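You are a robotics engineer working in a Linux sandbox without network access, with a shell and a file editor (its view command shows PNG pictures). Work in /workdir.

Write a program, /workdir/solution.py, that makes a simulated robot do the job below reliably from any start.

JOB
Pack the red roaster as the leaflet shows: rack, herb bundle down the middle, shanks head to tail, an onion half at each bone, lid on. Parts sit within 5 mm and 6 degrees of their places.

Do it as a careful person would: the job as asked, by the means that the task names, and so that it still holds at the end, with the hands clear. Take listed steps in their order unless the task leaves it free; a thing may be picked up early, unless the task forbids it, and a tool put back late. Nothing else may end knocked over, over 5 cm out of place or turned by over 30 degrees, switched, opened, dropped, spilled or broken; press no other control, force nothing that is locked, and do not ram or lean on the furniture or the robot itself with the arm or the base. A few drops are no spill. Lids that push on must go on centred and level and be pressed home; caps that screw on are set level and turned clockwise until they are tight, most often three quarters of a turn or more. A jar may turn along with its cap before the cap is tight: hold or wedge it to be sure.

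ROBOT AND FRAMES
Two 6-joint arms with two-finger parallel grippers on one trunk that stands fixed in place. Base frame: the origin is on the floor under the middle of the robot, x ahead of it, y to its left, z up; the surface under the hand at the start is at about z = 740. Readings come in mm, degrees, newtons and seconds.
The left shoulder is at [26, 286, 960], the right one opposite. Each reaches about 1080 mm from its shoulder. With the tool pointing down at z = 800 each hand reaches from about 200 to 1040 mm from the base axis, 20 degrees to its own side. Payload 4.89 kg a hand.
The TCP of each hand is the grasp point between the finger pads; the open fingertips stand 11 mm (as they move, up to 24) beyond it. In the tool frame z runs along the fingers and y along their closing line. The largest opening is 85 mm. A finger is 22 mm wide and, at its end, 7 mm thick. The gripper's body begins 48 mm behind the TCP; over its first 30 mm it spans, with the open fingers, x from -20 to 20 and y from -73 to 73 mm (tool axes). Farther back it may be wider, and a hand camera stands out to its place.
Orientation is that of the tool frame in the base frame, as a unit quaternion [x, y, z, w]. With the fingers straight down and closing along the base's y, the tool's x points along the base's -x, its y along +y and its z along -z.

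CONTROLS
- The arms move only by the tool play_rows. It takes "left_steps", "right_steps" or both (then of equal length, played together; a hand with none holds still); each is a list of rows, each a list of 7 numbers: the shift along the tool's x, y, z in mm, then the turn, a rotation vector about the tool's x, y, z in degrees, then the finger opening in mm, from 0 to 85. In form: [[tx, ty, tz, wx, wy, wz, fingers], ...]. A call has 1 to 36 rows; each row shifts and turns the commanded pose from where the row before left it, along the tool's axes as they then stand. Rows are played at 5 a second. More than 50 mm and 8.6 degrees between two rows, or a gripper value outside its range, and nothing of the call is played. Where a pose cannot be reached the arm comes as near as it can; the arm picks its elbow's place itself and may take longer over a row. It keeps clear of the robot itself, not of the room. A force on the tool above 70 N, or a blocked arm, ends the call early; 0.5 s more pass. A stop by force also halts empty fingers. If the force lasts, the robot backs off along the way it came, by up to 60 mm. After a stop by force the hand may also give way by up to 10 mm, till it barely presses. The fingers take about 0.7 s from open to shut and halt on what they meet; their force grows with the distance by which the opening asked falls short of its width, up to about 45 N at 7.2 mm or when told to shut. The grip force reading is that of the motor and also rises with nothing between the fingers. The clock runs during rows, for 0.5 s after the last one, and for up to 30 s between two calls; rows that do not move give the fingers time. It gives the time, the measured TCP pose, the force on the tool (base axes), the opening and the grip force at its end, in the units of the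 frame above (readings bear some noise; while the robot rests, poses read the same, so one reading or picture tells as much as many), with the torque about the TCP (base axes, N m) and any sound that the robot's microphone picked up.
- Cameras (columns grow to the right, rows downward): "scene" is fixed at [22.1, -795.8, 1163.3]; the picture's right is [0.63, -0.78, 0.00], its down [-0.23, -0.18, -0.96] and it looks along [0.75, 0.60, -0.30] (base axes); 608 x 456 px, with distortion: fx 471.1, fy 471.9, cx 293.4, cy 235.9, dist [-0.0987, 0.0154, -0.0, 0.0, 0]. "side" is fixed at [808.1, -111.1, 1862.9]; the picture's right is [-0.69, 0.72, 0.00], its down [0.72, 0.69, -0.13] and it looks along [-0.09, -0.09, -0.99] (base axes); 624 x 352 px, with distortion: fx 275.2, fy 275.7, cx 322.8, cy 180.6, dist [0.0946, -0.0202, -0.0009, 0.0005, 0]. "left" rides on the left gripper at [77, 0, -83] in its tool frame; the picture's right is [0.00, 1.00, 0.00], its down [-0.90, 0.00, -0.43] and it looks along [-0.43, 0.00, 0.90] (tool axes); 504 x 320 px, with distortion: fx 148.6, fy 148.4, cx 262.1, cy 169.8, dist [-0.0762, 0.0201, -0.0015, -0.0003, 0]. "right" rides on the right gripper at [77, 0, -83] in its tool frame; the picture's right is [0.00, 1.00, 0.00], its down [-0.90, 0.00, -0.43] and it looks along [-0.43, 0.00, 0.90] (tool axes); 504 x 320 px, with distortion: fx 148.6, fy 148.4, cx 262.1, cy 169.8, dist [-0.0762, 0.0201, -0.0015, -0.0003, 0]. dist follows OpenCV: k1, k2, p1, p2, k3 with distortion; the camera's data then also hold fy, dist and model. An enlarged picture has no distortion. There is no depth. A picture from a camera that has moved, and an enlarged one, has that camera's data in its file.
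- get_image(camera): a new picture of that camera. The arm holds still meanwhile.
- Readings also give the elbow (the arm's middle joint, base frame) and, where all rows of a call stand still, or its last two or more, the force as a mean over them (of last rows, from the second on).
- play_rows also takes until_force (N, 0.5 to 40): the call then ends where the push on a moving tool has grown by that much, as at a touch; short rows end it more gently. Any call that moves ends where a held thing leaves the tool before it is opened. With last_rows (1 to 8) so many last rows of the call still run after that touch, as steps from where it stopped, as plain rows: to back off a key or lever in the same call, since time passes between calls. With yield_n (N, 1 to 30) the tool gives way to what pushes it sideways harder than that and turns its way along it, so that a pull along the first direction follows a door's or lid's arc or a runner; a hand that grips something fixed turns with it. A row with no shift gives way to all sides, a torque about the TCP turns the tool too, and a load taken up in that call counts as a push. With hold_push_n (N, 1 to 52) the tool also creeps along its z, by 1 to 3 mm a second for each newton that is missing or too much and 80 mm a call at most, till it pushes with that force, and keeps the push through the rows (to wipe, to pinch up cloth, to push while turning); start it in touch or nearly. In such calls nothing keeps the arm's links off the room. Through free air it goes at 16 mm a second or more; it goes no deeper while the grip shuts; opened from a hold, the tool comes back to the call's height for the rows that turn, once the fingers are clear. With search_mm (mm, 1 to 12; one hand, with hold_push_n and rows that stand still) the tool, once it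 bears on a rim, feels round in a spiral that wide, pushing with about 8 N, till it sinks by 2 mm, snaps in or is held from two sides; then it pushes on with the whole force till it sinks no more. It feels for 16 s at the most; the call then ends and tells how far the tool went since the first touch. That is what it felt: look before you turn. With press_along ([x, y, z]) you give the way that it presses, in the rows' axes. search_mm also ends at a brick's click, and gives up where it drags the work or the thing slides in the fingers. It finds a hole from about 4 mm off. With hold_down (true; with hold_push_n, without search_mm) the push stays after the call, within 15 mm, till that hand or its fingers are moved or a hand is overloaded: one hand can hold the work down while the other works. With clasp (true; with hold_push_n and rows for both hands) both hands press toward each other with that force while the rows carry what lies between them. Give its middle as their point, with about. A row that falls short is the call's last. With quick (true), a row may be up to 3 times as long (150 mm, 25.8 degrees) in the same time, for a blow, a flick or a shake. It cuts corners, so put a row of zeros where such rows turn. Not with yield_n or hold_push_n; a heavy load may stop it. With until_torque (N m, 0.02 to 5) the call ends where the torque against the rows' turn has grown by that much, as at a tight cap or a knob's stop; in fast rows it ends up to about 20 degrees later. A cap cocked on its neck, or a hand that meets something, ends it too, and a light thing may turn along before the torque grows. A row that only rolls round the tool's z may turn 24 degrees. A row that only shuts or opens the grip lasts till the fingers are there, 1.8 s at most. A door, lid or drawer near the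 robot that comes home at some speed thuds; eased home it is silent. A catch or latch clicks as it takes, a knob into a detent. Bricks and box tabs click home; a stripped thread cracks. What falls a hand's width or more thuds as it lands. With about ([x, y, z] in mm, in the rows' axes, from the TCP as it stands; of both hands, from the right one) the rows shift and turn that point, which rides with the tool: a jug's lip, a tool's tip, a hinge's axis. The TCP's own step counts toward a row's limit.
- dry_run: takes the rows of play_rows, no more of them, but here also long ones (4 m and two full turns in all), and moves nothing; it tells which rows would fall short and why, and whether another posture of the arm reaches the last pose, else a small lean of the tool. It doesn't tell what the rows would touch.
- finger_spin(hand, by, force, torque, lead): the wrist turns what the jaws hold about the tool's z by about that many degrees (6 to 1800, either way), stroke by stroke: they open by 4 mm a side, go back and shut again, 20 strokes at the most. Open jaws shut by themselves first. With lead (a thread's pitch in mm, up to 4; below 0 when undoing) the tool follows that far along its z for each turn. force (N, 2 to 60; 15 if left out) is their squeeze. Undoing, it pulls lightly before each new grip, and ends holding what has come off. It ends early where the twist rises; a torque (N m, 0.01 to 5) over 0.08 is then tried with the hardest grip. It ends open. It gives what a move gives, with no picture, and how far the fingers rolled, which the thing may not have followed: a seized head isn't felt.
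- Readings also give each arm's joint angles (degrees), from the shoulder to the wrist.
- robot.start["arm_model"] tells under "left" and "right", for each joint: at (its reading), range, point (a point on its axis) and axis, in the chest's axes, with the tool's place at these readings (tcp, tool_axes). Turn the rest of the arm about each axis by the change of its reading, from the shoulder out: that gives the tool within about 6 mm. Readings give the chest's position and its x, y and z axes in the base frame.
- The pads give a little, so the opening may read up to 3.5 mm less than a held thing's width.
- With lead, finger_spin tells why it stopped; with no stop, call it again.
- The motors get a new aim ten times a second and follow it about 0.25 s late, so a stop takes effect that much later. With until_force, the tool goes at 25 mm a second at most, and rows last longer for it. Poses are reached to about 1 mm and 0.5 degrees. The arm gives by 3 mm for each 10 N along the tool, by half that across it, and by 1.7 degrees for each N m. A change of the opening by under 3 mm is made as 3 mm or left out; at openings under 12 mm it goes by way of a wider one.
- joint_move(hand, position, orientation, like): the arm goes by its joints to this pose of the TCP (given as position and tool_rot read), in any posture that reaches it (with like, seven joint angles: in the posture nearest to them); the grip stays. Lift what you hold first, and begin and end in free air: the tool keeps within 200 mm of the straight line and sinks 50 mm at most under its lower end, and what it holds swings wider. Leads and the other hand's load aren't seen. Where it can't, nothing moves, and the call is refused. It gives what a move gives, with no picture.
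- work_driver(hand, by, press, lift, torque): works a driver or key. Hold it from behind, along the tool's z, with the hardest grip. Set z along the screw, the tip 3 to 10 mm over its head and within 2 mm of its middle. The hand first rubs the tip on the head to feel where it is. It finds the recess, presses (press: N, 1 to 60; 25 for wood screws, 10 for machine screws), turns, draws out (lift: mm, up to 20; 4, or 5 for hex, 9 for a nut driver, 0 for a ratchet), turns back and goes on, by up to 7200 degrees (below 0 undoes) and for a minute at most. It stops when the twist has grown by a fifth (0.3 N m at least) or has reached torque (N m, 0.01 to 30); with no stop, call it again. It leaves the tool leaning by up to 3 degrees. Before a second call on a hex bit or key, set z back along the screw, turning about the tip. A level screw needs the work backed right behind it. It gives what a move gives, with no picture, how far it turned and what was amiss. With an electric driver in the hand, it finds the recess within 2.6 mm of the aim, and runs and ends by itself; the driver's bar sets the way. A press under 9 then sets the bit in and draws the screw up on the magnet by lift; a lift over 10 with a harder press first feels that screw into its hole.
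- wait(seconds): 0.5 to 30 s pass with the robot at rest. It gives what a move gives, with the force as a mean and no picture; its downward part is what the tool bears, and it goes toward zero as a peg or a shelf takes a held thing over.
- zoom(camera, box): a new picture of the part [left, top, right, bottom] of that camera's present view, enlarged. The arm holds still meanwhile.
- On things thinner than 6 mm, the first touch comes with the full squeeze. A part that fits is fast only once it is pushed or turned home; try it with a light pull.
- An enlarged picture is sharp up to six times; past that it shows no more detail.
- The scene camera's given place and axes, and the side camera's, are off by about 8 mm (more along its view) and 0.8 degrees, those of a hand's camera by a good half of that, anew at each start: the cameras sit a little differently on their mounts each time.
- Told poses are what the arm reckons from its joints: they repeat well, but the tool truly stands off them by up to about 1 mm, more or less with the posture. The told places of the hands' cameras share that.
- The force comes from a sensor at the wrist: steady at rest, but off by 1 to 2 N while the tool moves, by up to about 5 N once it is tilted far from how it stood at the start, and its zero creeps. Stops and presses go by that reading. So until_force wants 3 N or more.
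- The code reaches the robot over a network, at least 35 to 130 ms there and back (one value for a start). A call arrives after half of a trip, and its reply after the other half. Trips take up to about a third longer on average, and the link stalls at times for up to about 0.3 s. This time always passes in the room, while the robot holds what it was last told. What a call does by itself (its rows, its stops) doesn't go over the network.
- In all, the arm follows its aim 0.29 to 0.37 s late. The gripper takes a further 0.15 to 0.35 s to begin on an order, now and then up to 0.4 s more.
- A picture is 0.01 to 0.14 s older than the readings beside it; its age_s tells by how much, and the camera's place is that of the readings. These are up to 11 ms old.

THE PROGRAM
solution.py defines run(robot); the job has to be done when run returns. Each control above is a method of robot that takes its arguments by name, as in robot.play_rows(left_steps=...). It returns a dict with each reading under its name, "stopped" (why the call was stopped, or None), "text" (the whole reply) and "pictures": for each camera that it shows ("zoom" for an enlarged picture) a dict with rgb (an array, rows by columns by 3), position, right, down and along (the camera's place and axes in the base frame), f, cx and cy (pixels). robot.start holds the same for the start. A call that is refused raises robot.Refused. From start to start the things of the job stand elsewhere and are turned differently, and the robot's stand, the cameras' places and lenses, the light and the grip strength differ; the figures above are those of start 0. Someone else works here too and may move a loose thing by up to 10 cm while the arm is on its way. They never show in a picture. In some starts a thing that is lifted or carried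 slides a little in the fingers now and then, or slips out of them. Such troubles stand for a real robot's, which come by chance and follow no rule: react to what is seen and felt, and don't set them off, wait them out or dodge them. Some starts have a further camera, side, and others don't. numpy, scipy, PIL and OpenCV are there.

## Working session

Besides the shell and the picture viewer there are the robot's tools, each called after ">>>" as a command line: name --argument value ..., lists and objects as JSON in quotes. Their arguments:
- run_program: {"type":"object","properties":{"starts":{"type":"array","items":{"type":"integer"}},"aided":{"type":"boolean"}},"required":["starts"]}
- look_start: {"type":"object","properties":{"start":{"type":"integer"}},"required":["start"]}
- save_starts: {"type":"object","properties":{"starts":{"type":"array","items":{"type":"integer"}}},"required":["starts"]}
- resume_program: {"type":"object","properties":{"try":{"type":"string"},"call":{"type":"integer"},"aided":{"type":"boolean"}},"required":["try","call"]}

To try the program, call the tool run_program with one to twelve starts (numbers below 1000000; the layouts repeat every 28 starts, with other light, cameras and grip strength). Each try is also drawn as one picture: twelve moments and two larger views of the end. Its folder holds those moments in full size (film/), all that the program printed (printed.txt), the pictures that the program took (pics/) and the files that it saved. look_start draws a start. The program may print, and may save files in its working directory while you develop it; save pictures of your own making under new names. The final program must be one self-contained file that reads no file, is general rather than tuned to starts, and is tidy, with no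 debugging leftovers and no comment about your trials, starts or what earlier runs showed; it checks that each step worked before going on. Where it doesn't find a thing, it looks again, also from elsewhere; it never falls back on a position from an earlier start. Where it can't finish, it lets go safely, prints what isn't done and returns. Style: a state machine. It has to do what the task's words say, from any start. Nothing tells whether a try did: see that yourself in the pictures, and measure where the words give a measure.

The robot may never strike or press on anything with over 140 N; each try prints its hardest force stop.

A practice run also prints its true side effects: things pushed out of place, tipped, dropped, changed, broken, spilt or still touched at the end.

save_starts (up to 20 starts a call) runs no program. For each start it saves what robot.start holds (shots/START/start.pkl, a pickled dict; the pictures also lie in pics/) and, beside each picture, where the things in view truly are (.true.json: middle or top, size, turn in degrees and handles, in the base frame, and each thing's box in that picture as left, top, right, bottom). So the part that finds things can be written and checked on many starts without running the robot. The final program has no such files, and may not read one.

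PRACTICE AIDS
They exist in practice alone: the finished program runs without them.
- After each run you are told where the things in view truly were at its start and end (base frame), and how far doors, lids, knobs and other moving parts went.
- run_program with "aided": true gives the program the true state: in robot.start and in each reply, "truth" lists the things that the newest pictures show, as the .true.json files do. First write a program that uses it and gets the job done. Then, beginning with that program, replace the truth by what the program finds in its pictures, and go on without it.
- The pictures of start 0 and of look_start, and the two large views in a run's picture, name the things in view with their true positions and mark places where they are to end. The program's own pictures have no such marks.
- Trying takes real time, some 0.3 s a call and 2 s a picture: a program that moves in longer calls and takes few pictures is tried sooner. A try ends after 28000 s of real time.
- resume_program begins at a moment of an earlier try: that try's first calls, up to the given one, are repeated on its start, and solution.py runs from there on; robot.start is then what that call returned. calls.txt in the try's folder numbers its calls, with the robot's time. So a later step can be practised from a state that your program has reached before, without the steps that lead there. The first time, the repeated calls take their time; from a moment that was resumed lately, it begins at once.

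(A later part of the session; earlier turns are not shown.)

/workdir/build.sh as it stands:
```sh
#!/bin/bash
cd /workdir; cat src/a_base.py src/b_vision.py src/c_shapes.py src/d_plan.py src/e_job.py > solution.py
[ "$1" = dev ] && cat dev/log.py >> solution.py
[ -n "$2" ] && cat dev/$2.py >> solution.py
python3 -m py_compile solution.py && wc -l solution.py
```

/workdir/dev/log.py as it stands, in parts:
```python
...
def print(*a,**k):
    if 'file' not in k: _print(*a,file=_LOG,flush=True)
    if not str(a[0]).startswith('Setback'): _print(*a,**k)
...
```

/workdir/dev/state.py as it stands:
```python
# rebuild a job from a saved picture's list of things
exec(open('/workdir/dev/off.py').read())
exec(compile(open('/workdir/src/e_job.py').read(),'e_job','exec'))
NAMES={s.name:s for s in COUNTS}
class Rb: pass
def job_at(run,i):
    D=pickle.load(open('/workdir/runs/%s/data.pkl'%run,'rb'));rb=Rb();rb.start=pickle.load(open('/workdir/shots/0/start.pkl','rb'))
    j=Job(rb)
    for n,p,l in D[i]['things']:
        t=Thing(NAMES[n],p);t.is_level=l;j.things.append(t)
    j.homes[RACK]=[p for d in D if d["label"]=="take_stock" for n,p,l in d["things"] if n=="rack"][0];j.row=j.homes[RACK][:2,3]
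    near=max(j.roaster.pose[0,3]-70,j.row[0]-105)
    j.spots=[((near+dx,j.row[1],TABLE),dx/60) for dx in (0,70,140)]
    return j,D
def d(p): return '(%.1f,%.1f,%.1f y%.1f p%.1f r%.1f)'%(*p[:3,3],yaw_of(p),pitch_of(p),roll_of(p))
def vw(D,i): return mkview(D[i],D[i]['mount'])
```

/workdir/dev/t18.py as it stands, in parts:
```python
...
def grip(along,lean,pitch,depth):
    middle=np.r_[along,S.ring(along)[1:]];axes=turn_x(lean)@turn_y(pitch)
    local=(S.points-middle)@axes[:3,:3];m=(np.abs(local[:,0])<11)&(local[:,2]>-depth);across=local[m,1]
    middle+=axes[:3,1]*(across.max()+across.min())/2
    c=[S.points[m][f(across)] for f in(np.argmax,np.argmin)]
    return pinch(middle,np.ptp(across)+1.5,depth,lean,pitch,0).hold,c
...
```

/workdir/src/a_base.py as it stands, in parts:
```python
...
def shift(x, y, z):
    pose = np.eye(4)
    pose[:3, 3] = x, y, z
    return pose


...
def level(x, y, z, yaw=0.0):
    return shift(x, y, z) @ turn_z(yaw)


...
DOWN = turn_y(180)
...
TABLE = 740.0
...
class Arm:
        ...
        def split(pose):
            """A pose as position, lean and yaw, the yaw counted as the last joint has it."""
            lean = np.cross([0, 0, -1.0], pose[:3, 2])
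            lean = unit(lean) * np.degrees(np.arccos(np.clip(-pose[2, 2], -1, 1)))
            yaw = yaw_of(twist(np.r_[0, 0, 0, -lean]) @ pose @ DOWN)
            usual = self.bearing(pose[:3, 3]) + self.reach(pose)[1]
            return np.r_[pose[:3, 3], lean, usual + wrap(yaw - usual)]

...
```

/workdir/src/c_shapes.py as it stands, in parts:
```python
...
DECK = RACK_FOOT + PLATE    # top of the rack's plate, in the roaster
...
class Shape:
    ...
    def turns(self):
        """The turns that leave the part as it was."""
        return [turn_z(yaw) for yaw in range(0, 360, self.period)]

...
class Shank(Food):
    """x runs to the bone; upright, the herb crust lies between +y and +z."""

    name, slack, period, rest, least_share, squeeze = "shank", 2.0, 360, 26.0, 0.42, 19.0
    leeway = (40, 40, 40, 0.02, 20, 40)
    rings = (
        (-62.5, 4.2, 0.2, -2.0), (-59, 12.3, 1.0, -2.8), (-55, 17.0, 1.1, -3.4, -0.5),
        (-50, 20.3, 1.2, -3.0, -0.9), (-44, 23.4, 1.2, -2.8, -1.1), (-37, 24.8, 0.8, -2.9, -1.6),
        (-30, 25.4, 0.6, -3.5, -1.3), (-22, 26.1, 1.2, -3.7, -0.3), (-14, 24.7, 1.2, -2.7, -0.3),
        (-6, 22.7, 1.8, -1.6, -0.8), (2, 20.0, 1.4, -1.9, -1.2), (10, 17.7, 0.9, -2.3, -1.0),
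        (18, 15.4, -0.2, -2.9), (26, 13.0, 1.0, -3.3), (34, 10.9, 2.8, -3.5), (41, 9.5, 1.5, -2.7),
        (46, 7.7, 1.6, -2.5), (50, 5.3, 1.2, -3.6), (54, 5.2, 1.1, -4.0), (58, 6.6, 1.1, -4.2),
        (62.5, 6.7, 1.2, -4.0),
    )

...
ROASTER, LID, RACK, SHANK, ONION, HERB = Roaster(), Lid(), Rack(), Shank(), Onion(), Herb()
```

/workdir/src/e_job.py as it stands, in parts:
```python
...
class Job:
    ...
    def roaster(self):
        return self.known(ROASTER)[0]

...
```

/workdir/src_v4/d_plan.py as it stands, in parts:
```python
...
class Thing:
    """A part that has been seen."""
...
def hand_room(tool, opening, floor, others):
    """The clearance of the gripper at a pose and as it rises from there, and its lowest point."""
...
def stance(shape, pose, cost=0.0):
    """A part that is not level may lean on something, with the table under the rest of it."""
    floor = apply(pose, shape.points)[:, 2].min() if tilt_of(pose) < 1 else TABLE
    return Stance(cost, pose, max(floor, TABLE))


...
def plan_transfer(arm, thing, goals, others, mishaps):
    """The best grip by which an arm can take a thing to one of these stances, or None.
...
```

```bash
cd /workdir && cat > dev/t46.py <<'E'
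exec(open('/workdir/dev/state.py').read())
j,D=job_at('034_start183',44)
R=j.roaster.pose
base=[t for t in j.things if t.shape in(ROASTER,LID)]
for Y in (41,40.5,40,39.5):
    out=[]
    for s in (1,-1):
        oth=base+[Thing(RACK,R@shift(0,0,DECK)),Thing(HERB,R@shift(0,0,DECK+9))]
        place=R@level(-28*s,Y*s,DECK+26,90-90*s)
        th=Thing(SHANK,level(790,64,TABLE+26,90-90*s));th.is_staged=True
        p=plan_transfer(j.right,th,[stance(SHANK,place)],oth,0)
        T=p.goal@p.grip.hold.tool
        out.append('%s room %s'%(d(p.grip.hold.tool@DOWN),[round(float(hand_room(T,p.grip.hold.width+4,0,[o])[0]),1) for o in oth]))
    # onions
    oth=base+[Thing(RACK,R@shift(0,0,DECK)),Thing(HERB,R@shift(0,0,DECK+9))]+[Thing(SHANK,R@level(-28*s,Y*s,DECK+26,90-90*s)) for s in(1,-1)]
    for s in (1,-1):
        place=R@shift(70*s,38*s,DECK+14);th=Thing(ONION,level(790,64,TABLE+14));th.is_staged=True
        p=plan_transfer(j.right,th,[stance(ONION,place@t) for t in ONION.turns()],oth,0)
        T=p.goal@p.grip.hold.tool
        out.append('%s room %s'%(d(p.grip.hold.tool@DOWN),[round(float(hand_room(T,p.grip.hold.width+4,0,[o])[0]),1) for o in oth]))
    print(Y,*out,sep='\n   ')
E
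python3 dev/t46.py
```

```text
41
   (7.0,-2.3,15.7 y-0.0 p-0.0 r12.5) room [2.7, 12.0, 12.0, 1.5]
   (10.0,-2.5,15.7 y180.0 p-0.0 r-12.5) room [3.2, 12.0, 12.0, 1.6]
   (-2.1,1.7,17.8 y0.3 p-5.0 r-4.0) room [1.0, 12.0, 1.7, 12.0, 0.8, 12.0]
   (-2.1,1.7,17.8 y-179.7 p5.0 r4.0) room [1.0, 12.0, 1.7, 12.0, 12.0, 0.8]
40.5
   (7.0,-2.3,15.7 y-0.0 p-0.0 r12.5) room [3.1, 12.0, 12.0, 1.2]
   (10.0,-2.5,15.7 y180.0 p-0.0 r-12.5) room [3.5, 12.0, 12.0, 1.4]
   (-2.1,1.7,17.8 y0.3 p-5.0 r-4.0) room [1.0, 12.0, 1.7, 12.0, 0.8, 12.0]
   (-2.1,1.7,17.8 y-179.7 p5.0 r4.0) room [1.0, 12.0, 1.7, 12.0, 12.0, 0.8]
40
   (7.0,-2.3,15.7 y-0.0 p-0.0 r12.5) room [3.6, 12.0, 12.0, 1.0]
   (10.0,-2.5,15.7 y180.0 p-0.0 r-12.5) room [3.5, 12.0, 12.0, 1.2]
   (-2.1,1.7,17.8 y0.3 p-5.0 r-4.0) room [1.0, 12.0, 1.7, 12.0, 0.8, 12.0]
   (-2.1,1.7,17.8 y-179.7 p5.0 r4.0) room [1.0, 12.0, 1.7, 12.0, 12.0, 0.8]
39.5
   (7.0,-2.3,15.7 y-0.0 p-0.0 r12.5) room [3.7, 12.0, 12.0, 0.9]
   (10.0,-2.5,15.7 y180.0 p-0.0 r-12.5) room [3.5, 12.0, 12.0, 0.9]
   (-2.1,1.7,17.8 y0.3 p-5.0 r-4.0) room [1.0, 12.0, 1.7, 12.0, 0.8, 12.0]
   (-2.1,1.7,17.8 y-179.7 p5.0 r4.0) room [1.0, 12.0, 1.7, 12.0, 12.0, 0.8]
```

```bash
cd /workdir && python3 - <<'E'
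import re,textwrap
s=open('src/c_shapes.py').read()
i=s.index('    rings = (\n        (-62.5');k=s.index('    )\n',i)+6
rings=eval(s[i:k].split('=',1)[1].strip())
new=[(r[0],r[1],round(r[2]-0.7,1)+0.0,*r[3:]) for r in rings]
items=[repr(r).replace(' ','\0')+',' for r in new]
body=textwrap.fill(' '.join(items),100,initial_indent=' '*8,subsequent_indent=' '*8,break_on_hyphens=False).replace('\0',' ')
s=s[:i]+'    rings = (\n'+body+'\n    )\n'+s[k:]
open('src/c_shapes.py','w').write(s);print(body)
E
python3 dev/t46.py | head -5; timeout 500 python3 dev/t41.py 2>&1 | tail -8; ./build.sh dev drop
```

```text
        (-62.5, 4.2, -0.5, -2.0), (-59, 12.3, 0.3, -2.8), (-55, 17.0, 0.4, -3.4, -0.5),
        (-50, 20.3, 0.5, -3.0, -0.9), (-44, 23.4, 0.5, -2.8, -1.1), (-37, 24.8, 0.1, -2.9, -1.6),
        (-30, 25.4, -0.1, -3.5, -1.3), (-22, 26.1, 0.5, -3.7, -0.3), (-14, 24.7, 0.5, -2.7, -0.3),
        (-6, 22.7, 1.1, -1.6, -0.8), (2, 20.0, 0.7, -1.9, -1.2), (10, 17.7, 0.2, -2.3, -1.0),
        (18, 15.4, -0.9, -2.9), (26, 13.0, 0.3, -3.3), (34, 10.9, 2.1, -3.5), (41, 9.5, 0.8, -2.7),
        (46, 7.7, 0.9, -2.5), (50, 5.3, 0.5, -3.6), (54, 5.2, 0.4, -4.0), (58, 6.6, 0.4, -4.2),
        (62.5, 6.7, 0.5, -4.0),
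41
   (7.0,-3.0,15.7 y-0.0 p-0.0 r12.5) room [3.3, 12.0, 12.0, 1.2]
   (13.0,-3.5,15.8 y180.0 p-0.0 r-12.5) room [3.1, 12.0, 12.0, 1.9]
   (-2.1,1.7,17.8 y0.3 p-5.0 r-4.0) room [1.0, 12.0, 1.7, 12.0, 0.8, 12.0]
   (-2.1,1.7,17.8 y-179.7 p5.0 r4.0) room [1.0, 12.0, 1.7, 12.0, 12.0, 0.8]
measure shank 40 ok 40 level 40 rms 1.26 max 3.15 mean [ 0.26  0.36 -0.02] share 0.92 min 0.76
measure onion half 26 ok 26 level 26 rms 0.96 max 1.74 mean [ 0.13 -0.03  0.01] share 0.81 min 0.71
measure herb bundle 15 ok 15 level 15 rms 1.33 max 2.42 mean [ 0.2  -0.09 -0.  ] share 0.88 min 0.79
inspect shank 36 ok 36 level 36 rms 1.24 max 2.41 mean [ 0.13 -0.46  0.2 ] share 0.80 min 0.70
inspect onion half 9 ok 9 level 9 rms 0.97 max 1.73 mean [ 0.04 -0.17  0.2 ] share 0.84 min 0.68
inspect herb bundle 40 ok 40 level 40 rms 1.16 max 1.92 mean [0.26 0.1  0.2 ] share 0.93 min 0.67
2090 solution.py
```

>>> run_program --starts '[197,199,201,205,208,213,218,222]' --aided true

```text
start 197: the program ran to its end; ended at 791 s after 392 calls; force stops 0; side effects: none; picture: runs/035_start197/film.png
truly, at the start (base frame, mm): red roaster middle [720.0, -330.0, 784.0], turned -94.0 degrees; roasting rack middle [751.0, -132.0, 771.0], turned -92.0 degrees; seared lamb shank middle [614.0, 116.0, 778.0], turned -180.0 degrees; red onion half middle [773.0, 90.0, 766.0], turned -87.0 degrees; seared lamb shank middle [625.0, 26.0, 778.0], turned 175.0 degrees; red onion half middle [750.0, 17.0, 766.0], turned -170.0 degrees; herb bundle middle [894.0, 17.0, 761.0], turned -41.0 degrees; red roaster lid middle [735.0, -537.0, 770.0], turned -90.0 degrees; white prep board middle [745.0, 49.0, 746.0], turned -87.0 degrees
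truly, at the end (base frame, mm): red roaster middle [720.0, -330.0, 784.0], turned -94.0 degrees; roasting rack middle [720.0, -330.0, 775.0], turned -95.0 degrees; seared lamb shank middle [745.0, -373.0, 779.0], turned 177.0 degrees; red onion half middle [648.0, -363.0, 767.0], turned -60.0 degrees; seared lamb shank middle [695.0, -286.0, 779.0], turned -6.0 degrees; red onion half middle [792.0, -297.0, 767.0], turned -146.0 degrees; herb bundle middle [718.0, -331.0, 762.0], turned -94.0 degrees; red roaster lid middle [720.0, -330.0, 850.0], turned -94.0 degrees
The roaster is packed.

start 199: the program ran to its end; ended at 2402 s after 1157 calls; force stops 0; side effects: none; picture: runs/035_start199/film.png
truly, at the start (base frame, mm): red roaster middle [841.0, -236.0, 784.0], turned -88.0 degrees; roasting rack middle [855.0, -43.0, 771.0], turned -90.0 degrees; seared lamb shank middle [752.0, 198.0, 778.0], turned 165.0 degrees; red onion half middle [865.0, 192.0, 766.0], turned -90.0 degrees; seared lamb shank middle [743.0, 114.0, 778.0], turned 0.0 degrees; red onion half middle [859.0, 97.0, 766.0], turned 151.0 degrees; herb bundle middle [971.0, 204.0, 761.0], turned -59.0 degrees; red roaster lid middle [802.0, -440.0, 770.0], turned -89.0 degrees; white prep board middle [835.0, 153.0, 746.0], turned -90.0 degrees
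truly, at the end (base frame, mm): red roaster middle [841.0, -236.0, 784.0], turned -88.0 degrees; roasting rack middle [840.0, -236.0, 775.0], turned 92.0 degrees; seared lamb shank middle [814.0, -194.0, 779.0], turned 0.0 degrees; red onion half middle [772.0, -275.0, 767.0], turned 50.0 degrees; seared lamb shank middle [870.0, -278.0, 779.0], turned -178.0 degrees; red onion half middle [910.0, -197.0, 767.0], turned 31.0 degrees; herb bundle middle [842.0, -236.0, 762.0], turned 91.0 degrees; red roaster lid middle [841.0, -236.0, 850.0], turned -89.0 degrees
The onion half is not where it was.
The roaster is packed.

start 201: the program ran to its end; ended at 1044 s after 474 calls; force stops 0; side effects: none; picture: runs/035_start201/film.png
truly, at the start (base frame, mm): red roaster middle [788.0, -135.0, 784.0], turned -90.0 degrees; roasting rack middle [724.0, 67.0, 771.0], turned 98.0 degrees; seared lamb shank middle [678.0, 317.0, 778.0], turned -177.0 degrees; red onion half middle [876.0, 319.0, 766.0], turned 40.0 degrees; seared lamb shank middle [675.0, 212.0, 778.0], turned -16.0 degrees; red onion half middle [889.0, 159.0, 760.0], turned 169.0 degrees; herb bundle middle [983.0, 187.0, 749.0], turned -69.0 degrees; red roaster lid middle [779.0, -339.0, 770.0], turned -88.0 degrees; white prep board middle [785.0, 255.0, 746.0], turned -89.0 degrees
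truly, at the end (base frame, mm): red roaster middle [788.0, -135.0, 784.0], turned -90.0 degrees; roasting rack middle [790.0, -136.0, 775.0], turned 91.0 degrees; seared lamb shank middle [858.0, 65.0, 766.0], turned -121.0 degrees; red onion half middle [876.0, 319.0, 766.0], turned 40.0 degrees; seared lamb shank middle [718.0, 67.0, 766.0], turned 90.0 degrees; red onion half middle [693.0, -117.0, 775.0], turned -15.0 degrees; herb bundle middle [788.0, 65.0, 749.0], turned -30.0 degrees; red roaster lid middle [779.0, -339.0, 770.0], turned -88.0 degrees
The rack is not where it was.
Cannot go on: dev: stuck
Not in place: herb bundle, left shank, right shank, far onion half, near onion half, lid

start 205: the program ran to its end; ended at 1280 s after 611 calls; force stops 0; side effects: none; picture: runs/035_start205/film.png
truly, at the start (base frame, mm): red roaster middle [754.0, -318.0, 784.0], turned -90.0 degrees; roasting rack middle [783.0, -129.0, 771.0], turned -91.0 degrees; seared lamb shank middle [696.0, 95.0, 778.0], turned 0.0 degrees; red onion half middle [800.0, 92.0, 766.0], turned 2.0 degrees; seared lamb shank middle [696.0, 17.0, 778.0], turned 0.0 degrees; red onion half middle [818.0, 17.0, 766.0], turned -90.0 degrees; herb bundle middle [942.0, 58.0, 761.0], turned -55.0 degrees; red roaster lid middle [824.0, -527.0, 770.0], turned -87.0 degrees; white prep board middle [788.0, 56.0, 746.0], turned -90.0 degrees
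truly, at the end (base frame, mm): red roaster middle [754.0, -318.0, 784.0], turned -90.0 degrees; roasting rack middle [755.0, -319.0, 775.0], turned -90.0 degrees; seared lamb shank middle [782.0, -360.0, 779.0], turned 179.0 degrees; red onion half middle [685.0, -355.0, 767.0], turned 60.0 degrees; seared lamb shank middle [726.0, -276.0, 778.0], turned 1.0 degrees; red onion half middle [825.0, -280.0, 767.0], turned 12.0 degrees; herb bundle middle [755.0, -319.0, 762.0], turned -90.0 degrees; red roaster lid middle [755.0, -318.0, 850.0], turned -90.0 degrees
The rack is not where it was.
The roaster is packed.

start 208: the program ran to its end; ended at 731 s after 372 calls; force stops 0; side effects: braise shank was dropped, not set down; picture: runs/035_start208/film.png
truly, at the start (base frame, mm): red roaster middle [791.0, -267.0, 784.0], turned -92.0 degrees; roasting rack middle [817.0, -73.0, 771.0], turned -91.0 degrees; seared lamb shank middle [705.0, 144.0, 778.0], turned 1.0 degrees; red onion half middle [820.0, 132.0, 766.0], turned 91.0 degrees; seared lamb shank middle [625.0, -24.0, 766.0], turned -88.0 degrees; red onion half middle [765.0, 73.0, 766.0], turned -90.0 degrees; herb bundle middle [948.0, 59.0, 761.0], turned 58.0 degrees; red roaster lid middle [787.0, -479.0, 770.0], turned -90.0 degrees; white prep board middle [797.0, 106.0, 746.0], turned -89.0 degrees
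truly, at the end (base frame, mm): red roaster middle [791.0, -267.0, 784.0], turned -92.0 degrees; roasting rack middle [791.0, -269.0, 775.0], turned -91.0 degrees; seared lamb shank middle [816.0, -311.0, 779.0], turned 178.0 degrees; red onion half middle [719.0, -305.0, 767.0], turned -14.0 degrees; seared lamb shank middle [764.0, -226.0, 779.0], turned -2.0 degrees; red onion half middle [862.0, -234.0, 767.0], turned -64.0 degrees; herb bundle middle [791.0, -269.0, 762.0], turned 88.0 degrees; red roaster lid middle [791.0, -267.0, 850.0], turned -92.0 degrees
The roaster is packed.

start 213: the program ran to its end; ended at 1462 s after 703 calls; force stops 0; side effects: none; picture: runs/035_start213/film.png
truly, at the start (base frame, mm): red roaster middle [821.0, -163.0, 784.0], turned -88.0 degrees; roasting rack middle [822.0, 25.0, 771.0], turned -90.0 degrees; seared lamb shank middle [757.0, 282.0, 778.0], turned 117.0 degrees; red onion half middle [912.0, 262.0, 766.0], turned 63.0 degrees; seared lamb shank middle [744.0, 170.0, 778.0], turned 1.0 degrees; red onion half middle [862.0, 148.0, 766.0], turned -177.0 degrees; herb bundle middle [980.0, 151.0, 761.0], turned -92.0 degrees; red roaster lid middle [781.0, -395.0, 770.0], turned -91.0 degrees
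truly, at the end (base frame, mm): red roaster middle [821.0, -163.0, 784.0], turned -88.0 degrees; roasting rack middle [823.0, -163.0, 775.0], turned -88.0 degrees; seared lamb shank middle [851.0, -203.0, 779.0], turned -176.0 degrees; red onion half middle [890.0, -121.0, 767.0], turned -153.0 degrees; seared lamb shank middle [794.0, -122.0, 779.0], turned 1.0 degrees; red onion half middle [752.0, -203.0, 767.0], turned -160.0 degrees; herb bundle middle [822.0, -164.0, 762.0], turned 91.0 degrees; red roaster lid middle [822.0, -164.0, 850.0], turned -88.0 degrees
The shank is not where it was.
The roaster is packed.

start 218: the program ran to its end; ended at 681 s after 249 calls; force stops 0; side effects: none; picture: runs/035_start218/film.png
truly, at the start (base frame, mm): red roaster middle [852.0, -262.0, 784.0], turned -88.0 degrees; roasting rack middle [835.0, -75.0, 771.0], turned -90.0 degrees; seared lamb shank middle [689.0, 148.0, 778.0], turned 180.0 degrees; red onion half middle [791.0, 151.0, 766.0], turned 99.0 degrees; seared lamb shank middle [743.0, 64.0, 778.0], turned 0.0 degrees; red onion half middle [865.0, 64.0, 766.0], turned -90.0 degrees; herb bundle middle [883.0, 158.0, 761.0], turned 54.0 degrees; red roaster lid middle [854.0, -503.0, 770.0], turned -89.0 degrees; white prep board middle [835.0, 103.0, 746.0], turned -90.0 degrees
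truly, at the end (base frame, mm): red roaster middle [852.0, -262.0, 784.0], turned -88.0 degrees; roasting rack middle [851.0, -262.0, 775.0], turned 91.0 degrees; seared lamb shank middle [689.0, 148.0, 778.0], turned 180.0 degrees; red onion half middle [791.0, 151.0, 766.0], turned 99.0 degrees; seared lamb shank middle [743.0, 64.0, 778.0], turned 0.0 degrees; red onion half middle [865.0, 64.0, 766.0], turned -90.0 degrees; herb bundle middle [832.0, -194.0, 761.0], turned -86.0 degrees; red roaster lid middle [854.0, -503.0, 770.0], turned -89.0 degrees
Cannot go on: dev: stuck
Not in place: herb bundle, left shank, right shank, far onion half, near onion half, lid

start 222: the program ran to its end; ended at 596 s after 217 calls; force stops 0; side effects: none; picture: runs/035_start222/film.png
truly, at the start (base frame, mm): red roaster middle [829.0, -225.0, 784.0], turned -89.0 degrees; roasting rack middle [863.0, -27.0, 771.0], turned -92.0 degrees; seared lamb shank middle [771.0, 218.0, 778.0], turned 32.0 degrees; red onion half middle [928.0, 197.0, 766.0], turned 160.0 degrees; seared lamb shank middle [784.0, 117.0, 778.0], turned 1.0 degrees; red onion half middle [925.0, 110.0, 766.0], turned -40.0 degrees; herb bundle middle [1020.0, 181.0, 761.0], turned -45.0 degrees; red roaster lid middle [846.0, -443.0, 770.0], turned -93.0 degrees; white prep board middle [875.0, 158.0, 746.0], turned -89.0 degrees
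truly, at the end (base frame, mm): red roaster middle [829.0, -225.0, 784.0], turned -89.0 degrees; roasting rack middle [829.0, -225.0, 775.0], turned -89.0 degrees; seared lamb shank middle [771.0, 218.0, 778.0], turned 32.0 degrees; red onion half middle [928.0, 197.0, 766.0], turned 160.0 degrees; seared lamb shank middle [784.0, 117.0, 778.0], turned 1.0 degrees; red onion half middle [925.0, 110.0, 766.0], turned -40.0 degrees; herb bundle middle [798.0, -163.0, 762.0], turned 96.0 degrees; red roaster lid middle [846.0, -443.0, 770.0], turned -93.0 degrees
Cannot go on: dev: stuck
Not in place: herb bundle, left shank, right shank, far onion half, near onion half, lid
```

```bash
cd /workdir && python3 dev/sum.py runs/035_* | sed 's/scan(\])//g' | grep -E "^==|<|END" | cut -c1-250 | head -150; wc -l src/*.py
```

```text
== runs/035_start197
c37 p17 rack m[ -0.0,0.6,0.0 y-0.2 t0] x-79.0 room 12.0/3.2 R g0.95 f33.3 c0.89 <SLIP forced at [ 0.   0.  46.7]> <the held thing left the tool> scan('rack ERR(0.6,-0.0,0.1 y-0.6 t0)']) =1
c86 p32 shank m[ 0.8,1.4,0.0 y-0.1 t0] x4.0 room 12.0/1.2 R g0.84 f17.7 <SLIP forced at [ -8.5  28.5 115.4]> <the held thing left the tool> scan('shank ERR(0.4,-0.1,5.9 y-2.4 t85)']) !shank~[-0.2,1.8,8.4 y-1.0 t85] =2
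c108 p39 shank x5.4 room 2.1/12.0 R g0.53 f17.8 <SLIP after 1.1s moved [ 0.3 -0.5 42.1] carry> <the held thing left the tool> scan('shank ERR(2.3,0.4,2.7 y-2.0 t81)']) !shank~[1.9,1.8,6.3 y-1.3 t81] =2
c126 p44 shank x4.0 room 2.4/12.0 R g0.54 f18.5 <SLIP after 1.1s moved [-0.5 -0.3 46.2] carry> <the held thing left the tool> scan('shank ERR(0.6,-0.5,-0.2 y0.0 t62)']) !shank~[0.9,0.2,1.2 y-0.4 t62] =2
c167 p55 shank m[ 1.0,1.7,0.0 y-0.2 t0] x4.0 room 12.0/1.4 R g0.81 f17.5 c0.69 <SLIP forced at [ 0.5 -0.  61.4]> <the shank has left the hand> scan('shank ERR(1.5,0.5,-3.6 y-0.3 t52)']) !shank~[1.0,0.9,-2.5 y-0.1 t52] =2
c371 p112 lid m[ 0.2,0.8,-0.0 y-0.1 t0] x-0.0 room 12.0/12.0 R g0.96 f33.1 h-0.3 =7 <The roaster is packed.>
END t=791 real 1075 setbacks 5 transfers 17 pics 117
== runs/035_start199
c37 p17 rack m[ -0.6,-0.4,-0.0 y-0.0 t0] x-79.0 room 12.0/3.2 R g0.93 f31.8 <SLIP forced at [  1.8  27.6 101.2]> <the held thing left the tool> scan('rack ERR(-0.2,-0.7,-0.4 y-0.1 t0)']) =0
c143 p46 shank m[ 0.0,-0.2,0.0 y0.1 t0] x-24.0 room 12.0/12.0 R g0.99 f17.7 <SLIP after 1.8s moved [  0.3   0.3 105.9] carry> <the held thing left the tool> scan('shank ERR(1.0,-0.5,-0.3 y0.5 t0)']) =3
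c182 p57 shank m[ 0.5,0.3,0.0 y-0.7 t0] x7.0 room 12.0/1.3 R g0.90 f18.0 <SLIP forced at [-22.   52.  115.1]> <the held thing left the tool> scan('shank ERR(-0.6,0.7,-2.0 y-0.4 t65)']) !herbLOST[-9.0,43.7,0.2 y-11.7 t0] !shank~[-1.1,0.4,-1.8 y-0.3 t6
c296 p87 shank m[~ 0.8,-0.5,1.3 y-0.5 t65] x-14.0 room 12.0/12.0 R g0.89 f17.7 <SLIP after 1.6s moved [-0.3 -0.2 94.9] carry> <the held thing left the tool> scan('shank ERR(1.0,-0.8,0.4 y-0.2 t94)']) =2
c317 p94 shank m[~ 1.4,-0.1,1.5 y0.2 t94] x-16.7 room 6.9/12.0 R g0.93 f17.0 <SLIP after 7.0s moved [-10.6  24.3 130.8] carry> <the held thing left the tool> scan('shank ERR(0.1,-0.9,-0.2 y0.1 t81)']) =2
c401 p116 shank m[ -0.7,0.7,0.0 y-0.1 t0] x4.0 room 12.0/0.5 R g0.95 f19.3 c0.68 <SLIP forced at [ 0.  -0.  99.7]> <the held thing left the tool> scan('shank ERR(0.1,0.1,-2.5 y-0.1 t35)']) !shank~[-0.6,0.1,-1.2 y-0.5 t35] =2
c450 p129 shank x-14.0 room 5.8/12.0 R g0.74 f18.1 <SLIP after 2.3s moved [ -0.1  -0.2 122.2] carry> <the held thing left the tool> scan('shank ERR(0.4,0.3,-6.8 y-0.3 t110)']) !shank~[-0.2,-1.5,-1.8 y1.9 t110] =1
c484 p139 shank x7.1 room 3.8/12.0 R g0.41 <the shank has moved> !shankLOST[-4.0,-4.7,23.3 y-1.4 t110] <the shank is not where it was in the roaster> scan('shank ERR(3.3,0.5,-4.1 y-0.5 t110)']) !shank~[2.5,-0.2,-5.8 y0.0 t110] =2
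c614 p173 onion m[ 0.1,0.3,-0.0 y0.0 t0] x-0.5 room 12.0/2.2 R g0.79 f18.4 <SLIP forced at [ -6.   28.9 122.9]> <the held thing left the tool> scan('onion half ERR(-0.6,-0.8,-1.9 y0.0 t62)']) !onion~[-0.6,-0.3,-1.6 y0.0 t62] =3
c712 p197 onion x8.9 room 0.4/12.0 R g0.81 <the fingers did not get to the onion half> !onion~[-0.1,-0.4,-2.5 y0.0 t62] =1
c723 p200 onion <no grip on the onion half> !onion~[0.9,-1.4,0.5 y0.0 t120] =1
c733 p202 onion <no grip on the onion half> !onion~[-1.2,-0.5,0.7 y0.0 t180] =1
c761 p208 herb m[ 0.1,-0.3,-0.0 y-0.5 t0] x-0.0 room 2.3/12.0 R g0.91 f11.7 c0.88 <SLIP forced at [-0.  -0.  84.8]> <the held thing left the tool> scan('herb bundle ERR(-0.7,-0.5,-0.8 y0.1 t120)']) =1
c878 p241 onion m[~ 0.2,-0.4,-0.1 y0.0 t120] x13.6 room 12.0/12.0 R g0.99 <the fingers did not get to the onion half> =4
c893 p246 onion m[~ 0.3,-0.3,-0.1 y0.0 t120] x-13.6 room 12.0/12.0 R g0.99 <the fingers did not get to the onion half> =4
c908 p251 onion m[~ 0.2,-0.1,0.2 y0.0 t119] x-13.6 room 12.0/12.0 R g1.00 <the fingers did not get to the onion half> =4
c942 p260 onion m[ 0.2,0.3,0.0 y0.0 t0] x-2.1 room 12.0/1.0 R g0.77 f18.3 <SLIP after 7.7s moved [   3.4 -224.9  137.9] carry> <the held thing left the tool> scan('onion half ERR(-0.3,-0.1,-2.3 y0.0 t132)']) !onion~[-0.8,-0.1,0.4 y0.0 t132] =4
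c980 p271 onion m[~ 0.1,0.4,-1.1 y0.0 t120] x-13.8 room 12.0/12.0 R g1.00 f18.3 c0.85 <SLIP after 13.0s moved [-12.5  -7.3  19.4] set_down> <the onion half has left the hand> scan('onion half ERR(0.2,-0.4,-0.6 y0.0 t0)']) =4
c1005 p279 onion m[ 0.3,0.1,0.0 y0.0 t0] x-2.1 room 12.0/1.0 R g1.00 f17.9 c0.81 h-0.4 =5 <no grip on the onion half> =5
c1038 p288 onion m[LOST ~ -23.8,59.9,17.2 y0.0 t0] <The onion half is not where it was.> scan('onion half ERR(-0.3,-0.9,-0.3 y0.0 t0)']) =5
c1073 p301 lid m[ -0.2,-0.8,-0.0 y0.1 t0] x-0.0 room 12.0/12.0 R g0.99 f32.0 <SLIP after 1.4s moved [ 0.1  0.2 73.1] carry> <the held thing left the tool> scan('lid ERR(-0.2,-0.9,-1.4 y-0.9 t0)']) =6
c1092 p308 lid m[ -0.6,-0.6,-0.0 y-0.9 t0] x-0.0 room 12.0/12.0 R g0.99 f31.3 <SLIP after 1.8s moved [ 0.4 -0.1 95.6] carry> <the held thing left the tool> scan('lid ERR(-0.4,-1.4,-1.4 y0.4 t0)']) =6
c1111 p315 lid m[ -0.2,-1.1,-0.0 y-0.1 t0] x-0.0 room 12.0/12.0 R g0.99 f31.6 h7.2 <the lid met something over its place> h7.2 =6
c1136 p320 lid m[ -0.0,-0.1,-0.0 y-0.4 t0] x-0.0 room 12.0/12.0 R g0.97 f32.1 h2.4 =7 <The roaster is packed.>
END t=2402 real 3002 setbacks 24 transfers 57 pics 325
== runs/035_start201
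c57 p27 rack m[ 0.2,0.8,0.0 y-0.4 t0] x-79.0 room 12.0/3.2 R g0.30 <the rack has moved> =0
c71 p32 rack m[LOST  45.2,39.8,0.0 y-6.4 t0] <The rack is not where it was.> scan('rack ERR(0.2,-0.4,-0.3 y0.5 t0)']) =0
c83 p38 rack m[ -0.1,0.3,0.0 y0.6 t0] x-79.0 room 12.0/3.2 R g0.93 f39.0 c0.89 <SLIP forced at [-0.  -0.  90.8]> <the held thing left the tool> scan('rack ERR(-0.2,0.3,0.5 y-0.0 t0)']) =1
c107 p46 herb m[ 1.9,-0.7,0.0 y0.1 t0] x-15.4 room 12.0/12.0 L g0.92 <the fingers did not get to the herb bundle> =1
c209 p73 shank m[ 0.4,0.9,0.0 y-0.2 t0] x7.0 room 12.0/1.3 R g0.84 f23.9 c0.74 <SLIP forced at [-0.  0. 70.]> <the held thing left the tool> scan('shank ERR(0.5,0.4,-0.2 y-0.2 t0)']) =3
c275 p91 onion m[ 0.0,0.6,0.0 y0.0 t0] x-2.3 room 12.0/1.6 R g0.97 f30.1 <SLIP forced at [  0.3  59.9 122.2]> <the held thing left the tool>  scan('onion half ERR(5.4,6.1,3.2 y0.0 t76)']) !onion~[7.3,4.3,3.3 y0.0 t76] =4
c357 p112 onion <no grip on the onion half> !onion~[0.3,-0.3,-3.9 y0.0 t94] =1
c367 p114 onion <no grip on the onion half> !onion~[0.3,-0.5,-3.9 y0.0 t94] =1
c377 p116 onion <no grip on the onion half> !onion~[1.8,0.0,1.2 y0.0 t94] =1
c387 p118 onion <no grip on the onion half> !onion~[0.9,0.5,-3.7 y0.0 t94] =1
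c397 p120 onion <no grip on the onion half> !onion~[0.5,0.4,-1.9 y0.0 t95] =1
c407 p122 onion <no grip on the onion half> !onion~[0.1,0.1,-3.2 y0.0 t95] =1
c417 p124 onion <no grip on the onion half> !onion~[0.5,-0.1,-0.7 y0.0 t94] =1
c427 p126 onion <no grip on the onion half> !onion~[0.3,-0.5,-2.6 y0.0 t95] =1
c437 p128 onion <no grip on the onion half> !onion~[0.4,-0.1,-3.4 y0.0 t95] =1
c447 p130 onion <no grip on the onion half> !onion~[-1.2,0.2,-5.3 y0.0 t94] =1
c457 p132 onion <no grip on the onion half> !onion~[-1.1,-0.1,-4.3 y0.0 t96] =1
c467 p134 onion <no grip on the onion half> <Cannot go on: dev: stuck> <Not in place: herb bundle, left shank, right shank, far onion half, near onion half, lid>
END t=1044 real 1455 setbacks 50 transfers 27 pics 134
== runs/035_start205
c37 p17 rack m[ -0.2,0.9,-0.0 y-0.5 t0] x-79.0 room 12.0/3.2 R g0.00 <the rack has moved> =0
c51 p22 rack m[LOST  62.8,21.9,-0.0 y-3.5 t0] <The rack is not where it was.> scan('rack ERR(-1.0,0.1,-1.4 y-0.1 t0)']) =0
c63 p28 rack m[ -1.1,0.8,-0.0 y-0.0 t0] x-79.0 room 12.0/3.2 R g0.93 f35.7 c0.89 <SLIP forced at [ 0. -0. 70.]> <the held thing left the tool> scan('rack ERR(-0.7,0.3,-0.4 y0.4 t0)']) =0
c148 p51 shank m[ -1.0,0.6,0.0 y-0.2 t0] x7.0 room 12.0/0.9 R g0.90 f20.1 <SLIP forced at [  0.    0.  115.7]> <the held thing left the tool> scan('shank ERR(-1.2,-4.9,19.5 y-9.0 t81)']) !shank~[-0.1,0.6,-1.3 y-1.2 t81] =1
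c308 p93 shank m[ -0.6,0.5,0.0 y-0.2 t0] x7.0 room 12.0/0.7 R g0.92 f19.8 <SLIP after 1.7s moved [-0.4  0.6 99.7] carry> <the held thing left the tool> scan('shank ERR(-1.3,0.1,-0.3 y0.8 t0)']) =3
c350 p107 onion m[ -0.7,0.0,-0.0 y0.0 t0] x-2.1 room 12.0/0.8 R g0.79 f27.3 <SLIP forced at [ -1.3  59.6 123.6]> <the held thing left the tool> scan('onion half ERR(-0.3,1.8,0.9 y0.0 t180)']) =4
c407 p122 onion m[ -0.2,0.3,0.0 y0.0 t0] x-2.1 room 12.0/1.0 R g0.78 f34.5 c0.84 <SLIP forced at [-0.   0.  97.9]> <SOUND ['heard: thud']> <the held thing left the tool> scan('onion half ERR(-0.7,0.6,0.0 y0.0 t0)']) =4
c451 p136 shank x8.6 room 1.9/12.0 R g0.66 f19.5 <SLIP after 1.7s moved [ 1.  -0.1 86.9] carry> <the held thing left the tool> scan('shank ERR(-0.6,0.9,-0.3 y-0.1 t0)']) =4
c590 p175 lid m[ -1.3,-0.6,-0.0 y0.2 t0] x-0.0 room 12.0/12.0 R g0.99 f35.9 h0.1 =7 <The roaster is packed.>
END t=1280 real 1687 setbacks 7 transfers 29 pics 180
== runs/035_start208
c132 p48 shank m[ -0.8,1.6,0.0 y0.6 t1] x7.0 room 12.0/1.1 R g0.95 f22.3 <SLIP forced at [ -9.7  13.8 115.7]> <the held thing left the tool> scan('shank ERR(-0.1,-0.5,-1.0 y-1.6 t53)']) !shank~[0.9,-1.6,2.6 y-1.1 t53] =2
c172 p59 shank m[ -0.5,0.9,0.0 y-0.4 t0] x4.0 room 12.0/1.4 R g0.95 f19.0 <SLIP forced at [-22.4  79.2 116.2]> <SOUND ['heard: thud']> <the held thing left the tool>  scan('shank ERR(-0.6,-1.4,0.2 y0.2 t0)']) =2
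c261 p86 onion m[ -0.9,0.0,0.0 y0.0 t0] x-2.1 room 12.0/0.5 R g0.79 f29.7 c0.84 <SLIP forced at [ 0.  0. 70.]> <the held thing left the tool> scan('onion half ERR(-1.1,-1.0,1.6 y0.0 t0)']) =5
c288 p95 onion m[ -0.5,0.4,0.0 y0.0 t0] x-0.5 room 12.0/1.3 R g0.83 f30.3 <SLIP forced at [ 20.2  95.3 123.4]> <the held thing left the tool> scan('onion half ERR(-0.4,0.9,-1.9 y0.0 t38)']) !onion~[-1.6,-1.3,2.5 y0.0 t38] =5
c350 p113 lid m[ -0.3,-0.8,0.0 y-0.0 t0] x-0.0 room 12.0/12.0 R g0.99 f38.4 <SLIP forced at [-0.  -0.  32.3]> <the held thing left the tool> scan('lid ERR(-0.9,-0.3,-0.3 y-0.2 t0)']) =7 <The roaster is packed.>
END t=731 real 1035 setbacks 5 transfers 15 pics 120
== runs/035_start213
c37 p17 rack m[ 0.3,-1.8,-0.0 y-0.5 t0] x-79.0 room 12.0/3.2 R g0.95 f35.6 <SLIP forced at [  0.   26.7 101.8]> <the held thing left the tool> scan('rack ERR(-0.3,-1.1,-0.8 y-0.5 t0)']) =0
c95 p32 herb m[ -1.0,-0.4,-0.0 y-0.3 t0] x-0.0 room 12.0/12.0 R g0.94 f13.4 <SLIP forced at [-30.8  81.4 128.2]> <the held thing left the tool> scan('herb bundle ERR(0.0,-1.9,1.1 y0.1 t180)']) =1
c136 p44 shank m[ -0.4,-0.7,0.0 y0.1 t0] x7.0 room 12.0/1.2 R g0.95 f17.0 <SLIP forced at [ -0.   -0.  115.7]> <the held thing left the tool>  scan('shank ERR(-0.8,-1.3,4.2 y0.3 t81)']) !shank~[0.1,-0.8,2.0 y-0.2 t81] =1
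c241 p73 shank m[ 2.4,0.8,0.0 y-0.1 t0] x-24.0 room 12.0/12.0 L g0.00 <the shank has moved> =3
c257 p78 shank m[LOST  -5.6,68.8,0.0 y-4.1 t0] <The shank is not where it was.> scan('shank ERR(2.2,0.3,-0.5 y0.7 t0)']) =3
c290 p88 shank m[ -0.4,-0.9,0.0 y0.1 t0] x7.0 room 12.0/0.9 R g0.94 f19.3 c0.77 <SLIP forced at [-0.  0. 70.]> <the held thing left the tool>   !herbLOST[8.8,-23.0,0.2 y-20.2 t180] <the herb bundle is not where it was in the roaster>    scan('shank E
c505 p148 onion m[ -0.6,-0.8,0.0 y0.0 t0] x-2.1 room 12.0/1.0 R g0.82 f21.0 c0.88 <SLIP forced at [-0.  -0.  58.3]> <the held thing left the tool> scan('onion half ERR(-0.1,-2.1,0.2 y0.0 t0)']) =5
c533 p157 onion m[ 1.5,1.3,0.0 y0.0 t0] x-0.0 room 12.0/12.0 L g0.82 f21.1 <SLIP after 5.1s moved [-163.1 -237.4  131. ] carry> <SOUND ['heard: thud']> <the held thing left the tool> scan('onion half ERR(0.0,-1.4,-0.0 y0.0 t0)']) =4
c592 p173 onion m[ -0.1,-1.4,0.0 y0.0 t0] x-2.1 room 12.0/0.9 R g0.86 f20.9 <SLIP forced at [ -7.6  55.2 125.2]> <the held thing left the tool> scan('onion half ERR(5.2,1.1,-21.5 y0.0 t108)']) !onion~[-0.1,-1.4,-0.7 y0.0 t108] =4
c682 p200 lid m[ -1.2,-1.4,0.0 y0.2 t0] x-0.0 room 12.0/12.0 R g0.99 f35.8 h0.0 =7 <The roaster is packed.>
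END t=1462 real 1876 setbacks 9 transfers 32 pics 205
== runs/035_start218
c37 p17 rack m[ -0.9,-0.3,0.0 y0.0 t0] x-79.0 room 12.0/3.2 R g0.95 f43.9 <SLIP forced at [  0.2  38.5 101.7]> <the held thing left the tool> h11.0 =0
c102 p32 herb m[ -0.0,0.4,-0.0 y0.1 t0] x-0.0 room 12.0/12.0 R g0.94 f16.3 <SLIP forced at [-21.5  53.5 126.8]> <SOUND ['heard: thud']> <the held thing left the tool> scan('herb bundle ERR(-0.4,0.4,-2.3 y1.9 t62)']) =1
c124 p39 herb x-0.0 room 1.0/10.5 R g0.97 f8.0 <SLIP after 2.1s moved [  0.2  -0.1 124.5] carry> <the held thing left the tool>  scan('herb bundle ERR(-0.3,-2.4,8.7 y-0.6 t120)']) =1
c142 p46 herb <no grip on the herb bundle> =1
c152 p48 herb <no grip on the herb bundle> =1
c162 p50 herb <no grip on the herb bundle> =1
c172 p52 herb <no grip on the herb bundle> =1
c182 p54 herb <no grip on the herb bundle> =1
c192 p56 herb <no grip on the herb bundle> =1
c202 p58 herb <no grip on the herb bundle> =1
c212 p60 herb <no grip on the herb bundle> =1
c222 p62 herb <no grip on the herb bundle> =1
c232 p64 herb <no grip on the herb bundle> =1
c242 p66 herb <no grip on the herb bundle> <Cannot go on: dev: stuck> <Not in place: herb bundle, left shank, right shank, far onion half, near onion half, lid>
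END t=680 real 950 setbacks 50 transfers 16 pics 66
== runs/035_start222
c78 p27 herb m[ 0.8,-1.6,-0.0 y0.0 t0] x-0.0 room 12.0/12.0 R g0.97 f13.9 <SLIP forced at [-29.   84.3 128.1]> <the held thing left the tool> scan('herb bundle ERR(0.7,-2.4,-1.9 y0.7 t120)']) =1
c100 p34 herb <no grip on the herb bundle> =1
c110 p36 herb <no grip on the herb bundle> =1
c120 p38 herb <no grip on the herb bundle> =1
c130 p40 herb <no grip on the herb bundle> =1
c140 p42 herb <no grip on the herb bundle> =1
c150 p44 herb <no grip on the herb bundle> =1
c160 p46 herb <no grip on the herb bundle> =1
c170 p48 herb <no grip on the herb bundle> =1
c180 p50 herb <no grip on the herb bundle> =1
c190 p52 herb <no grip on the herb bundle> =1
c200 p54 herb <no grip on the herb bundle> =1
c210 p56 herb <no grip on the herb bundle> <Cannot go on: dev: stuck> <Not in place: herb bundle, left shank, right shank, far onion half, near onion half, lid>
END t=596 real 811 setbacks 50 transfers 15 pics 56
  396 src/a_base.py
  231 src/b_vision.py
  543 src/c_shapes.py
  173 src/d_plan.py
  605 src/e_job.py
 1948 total
```

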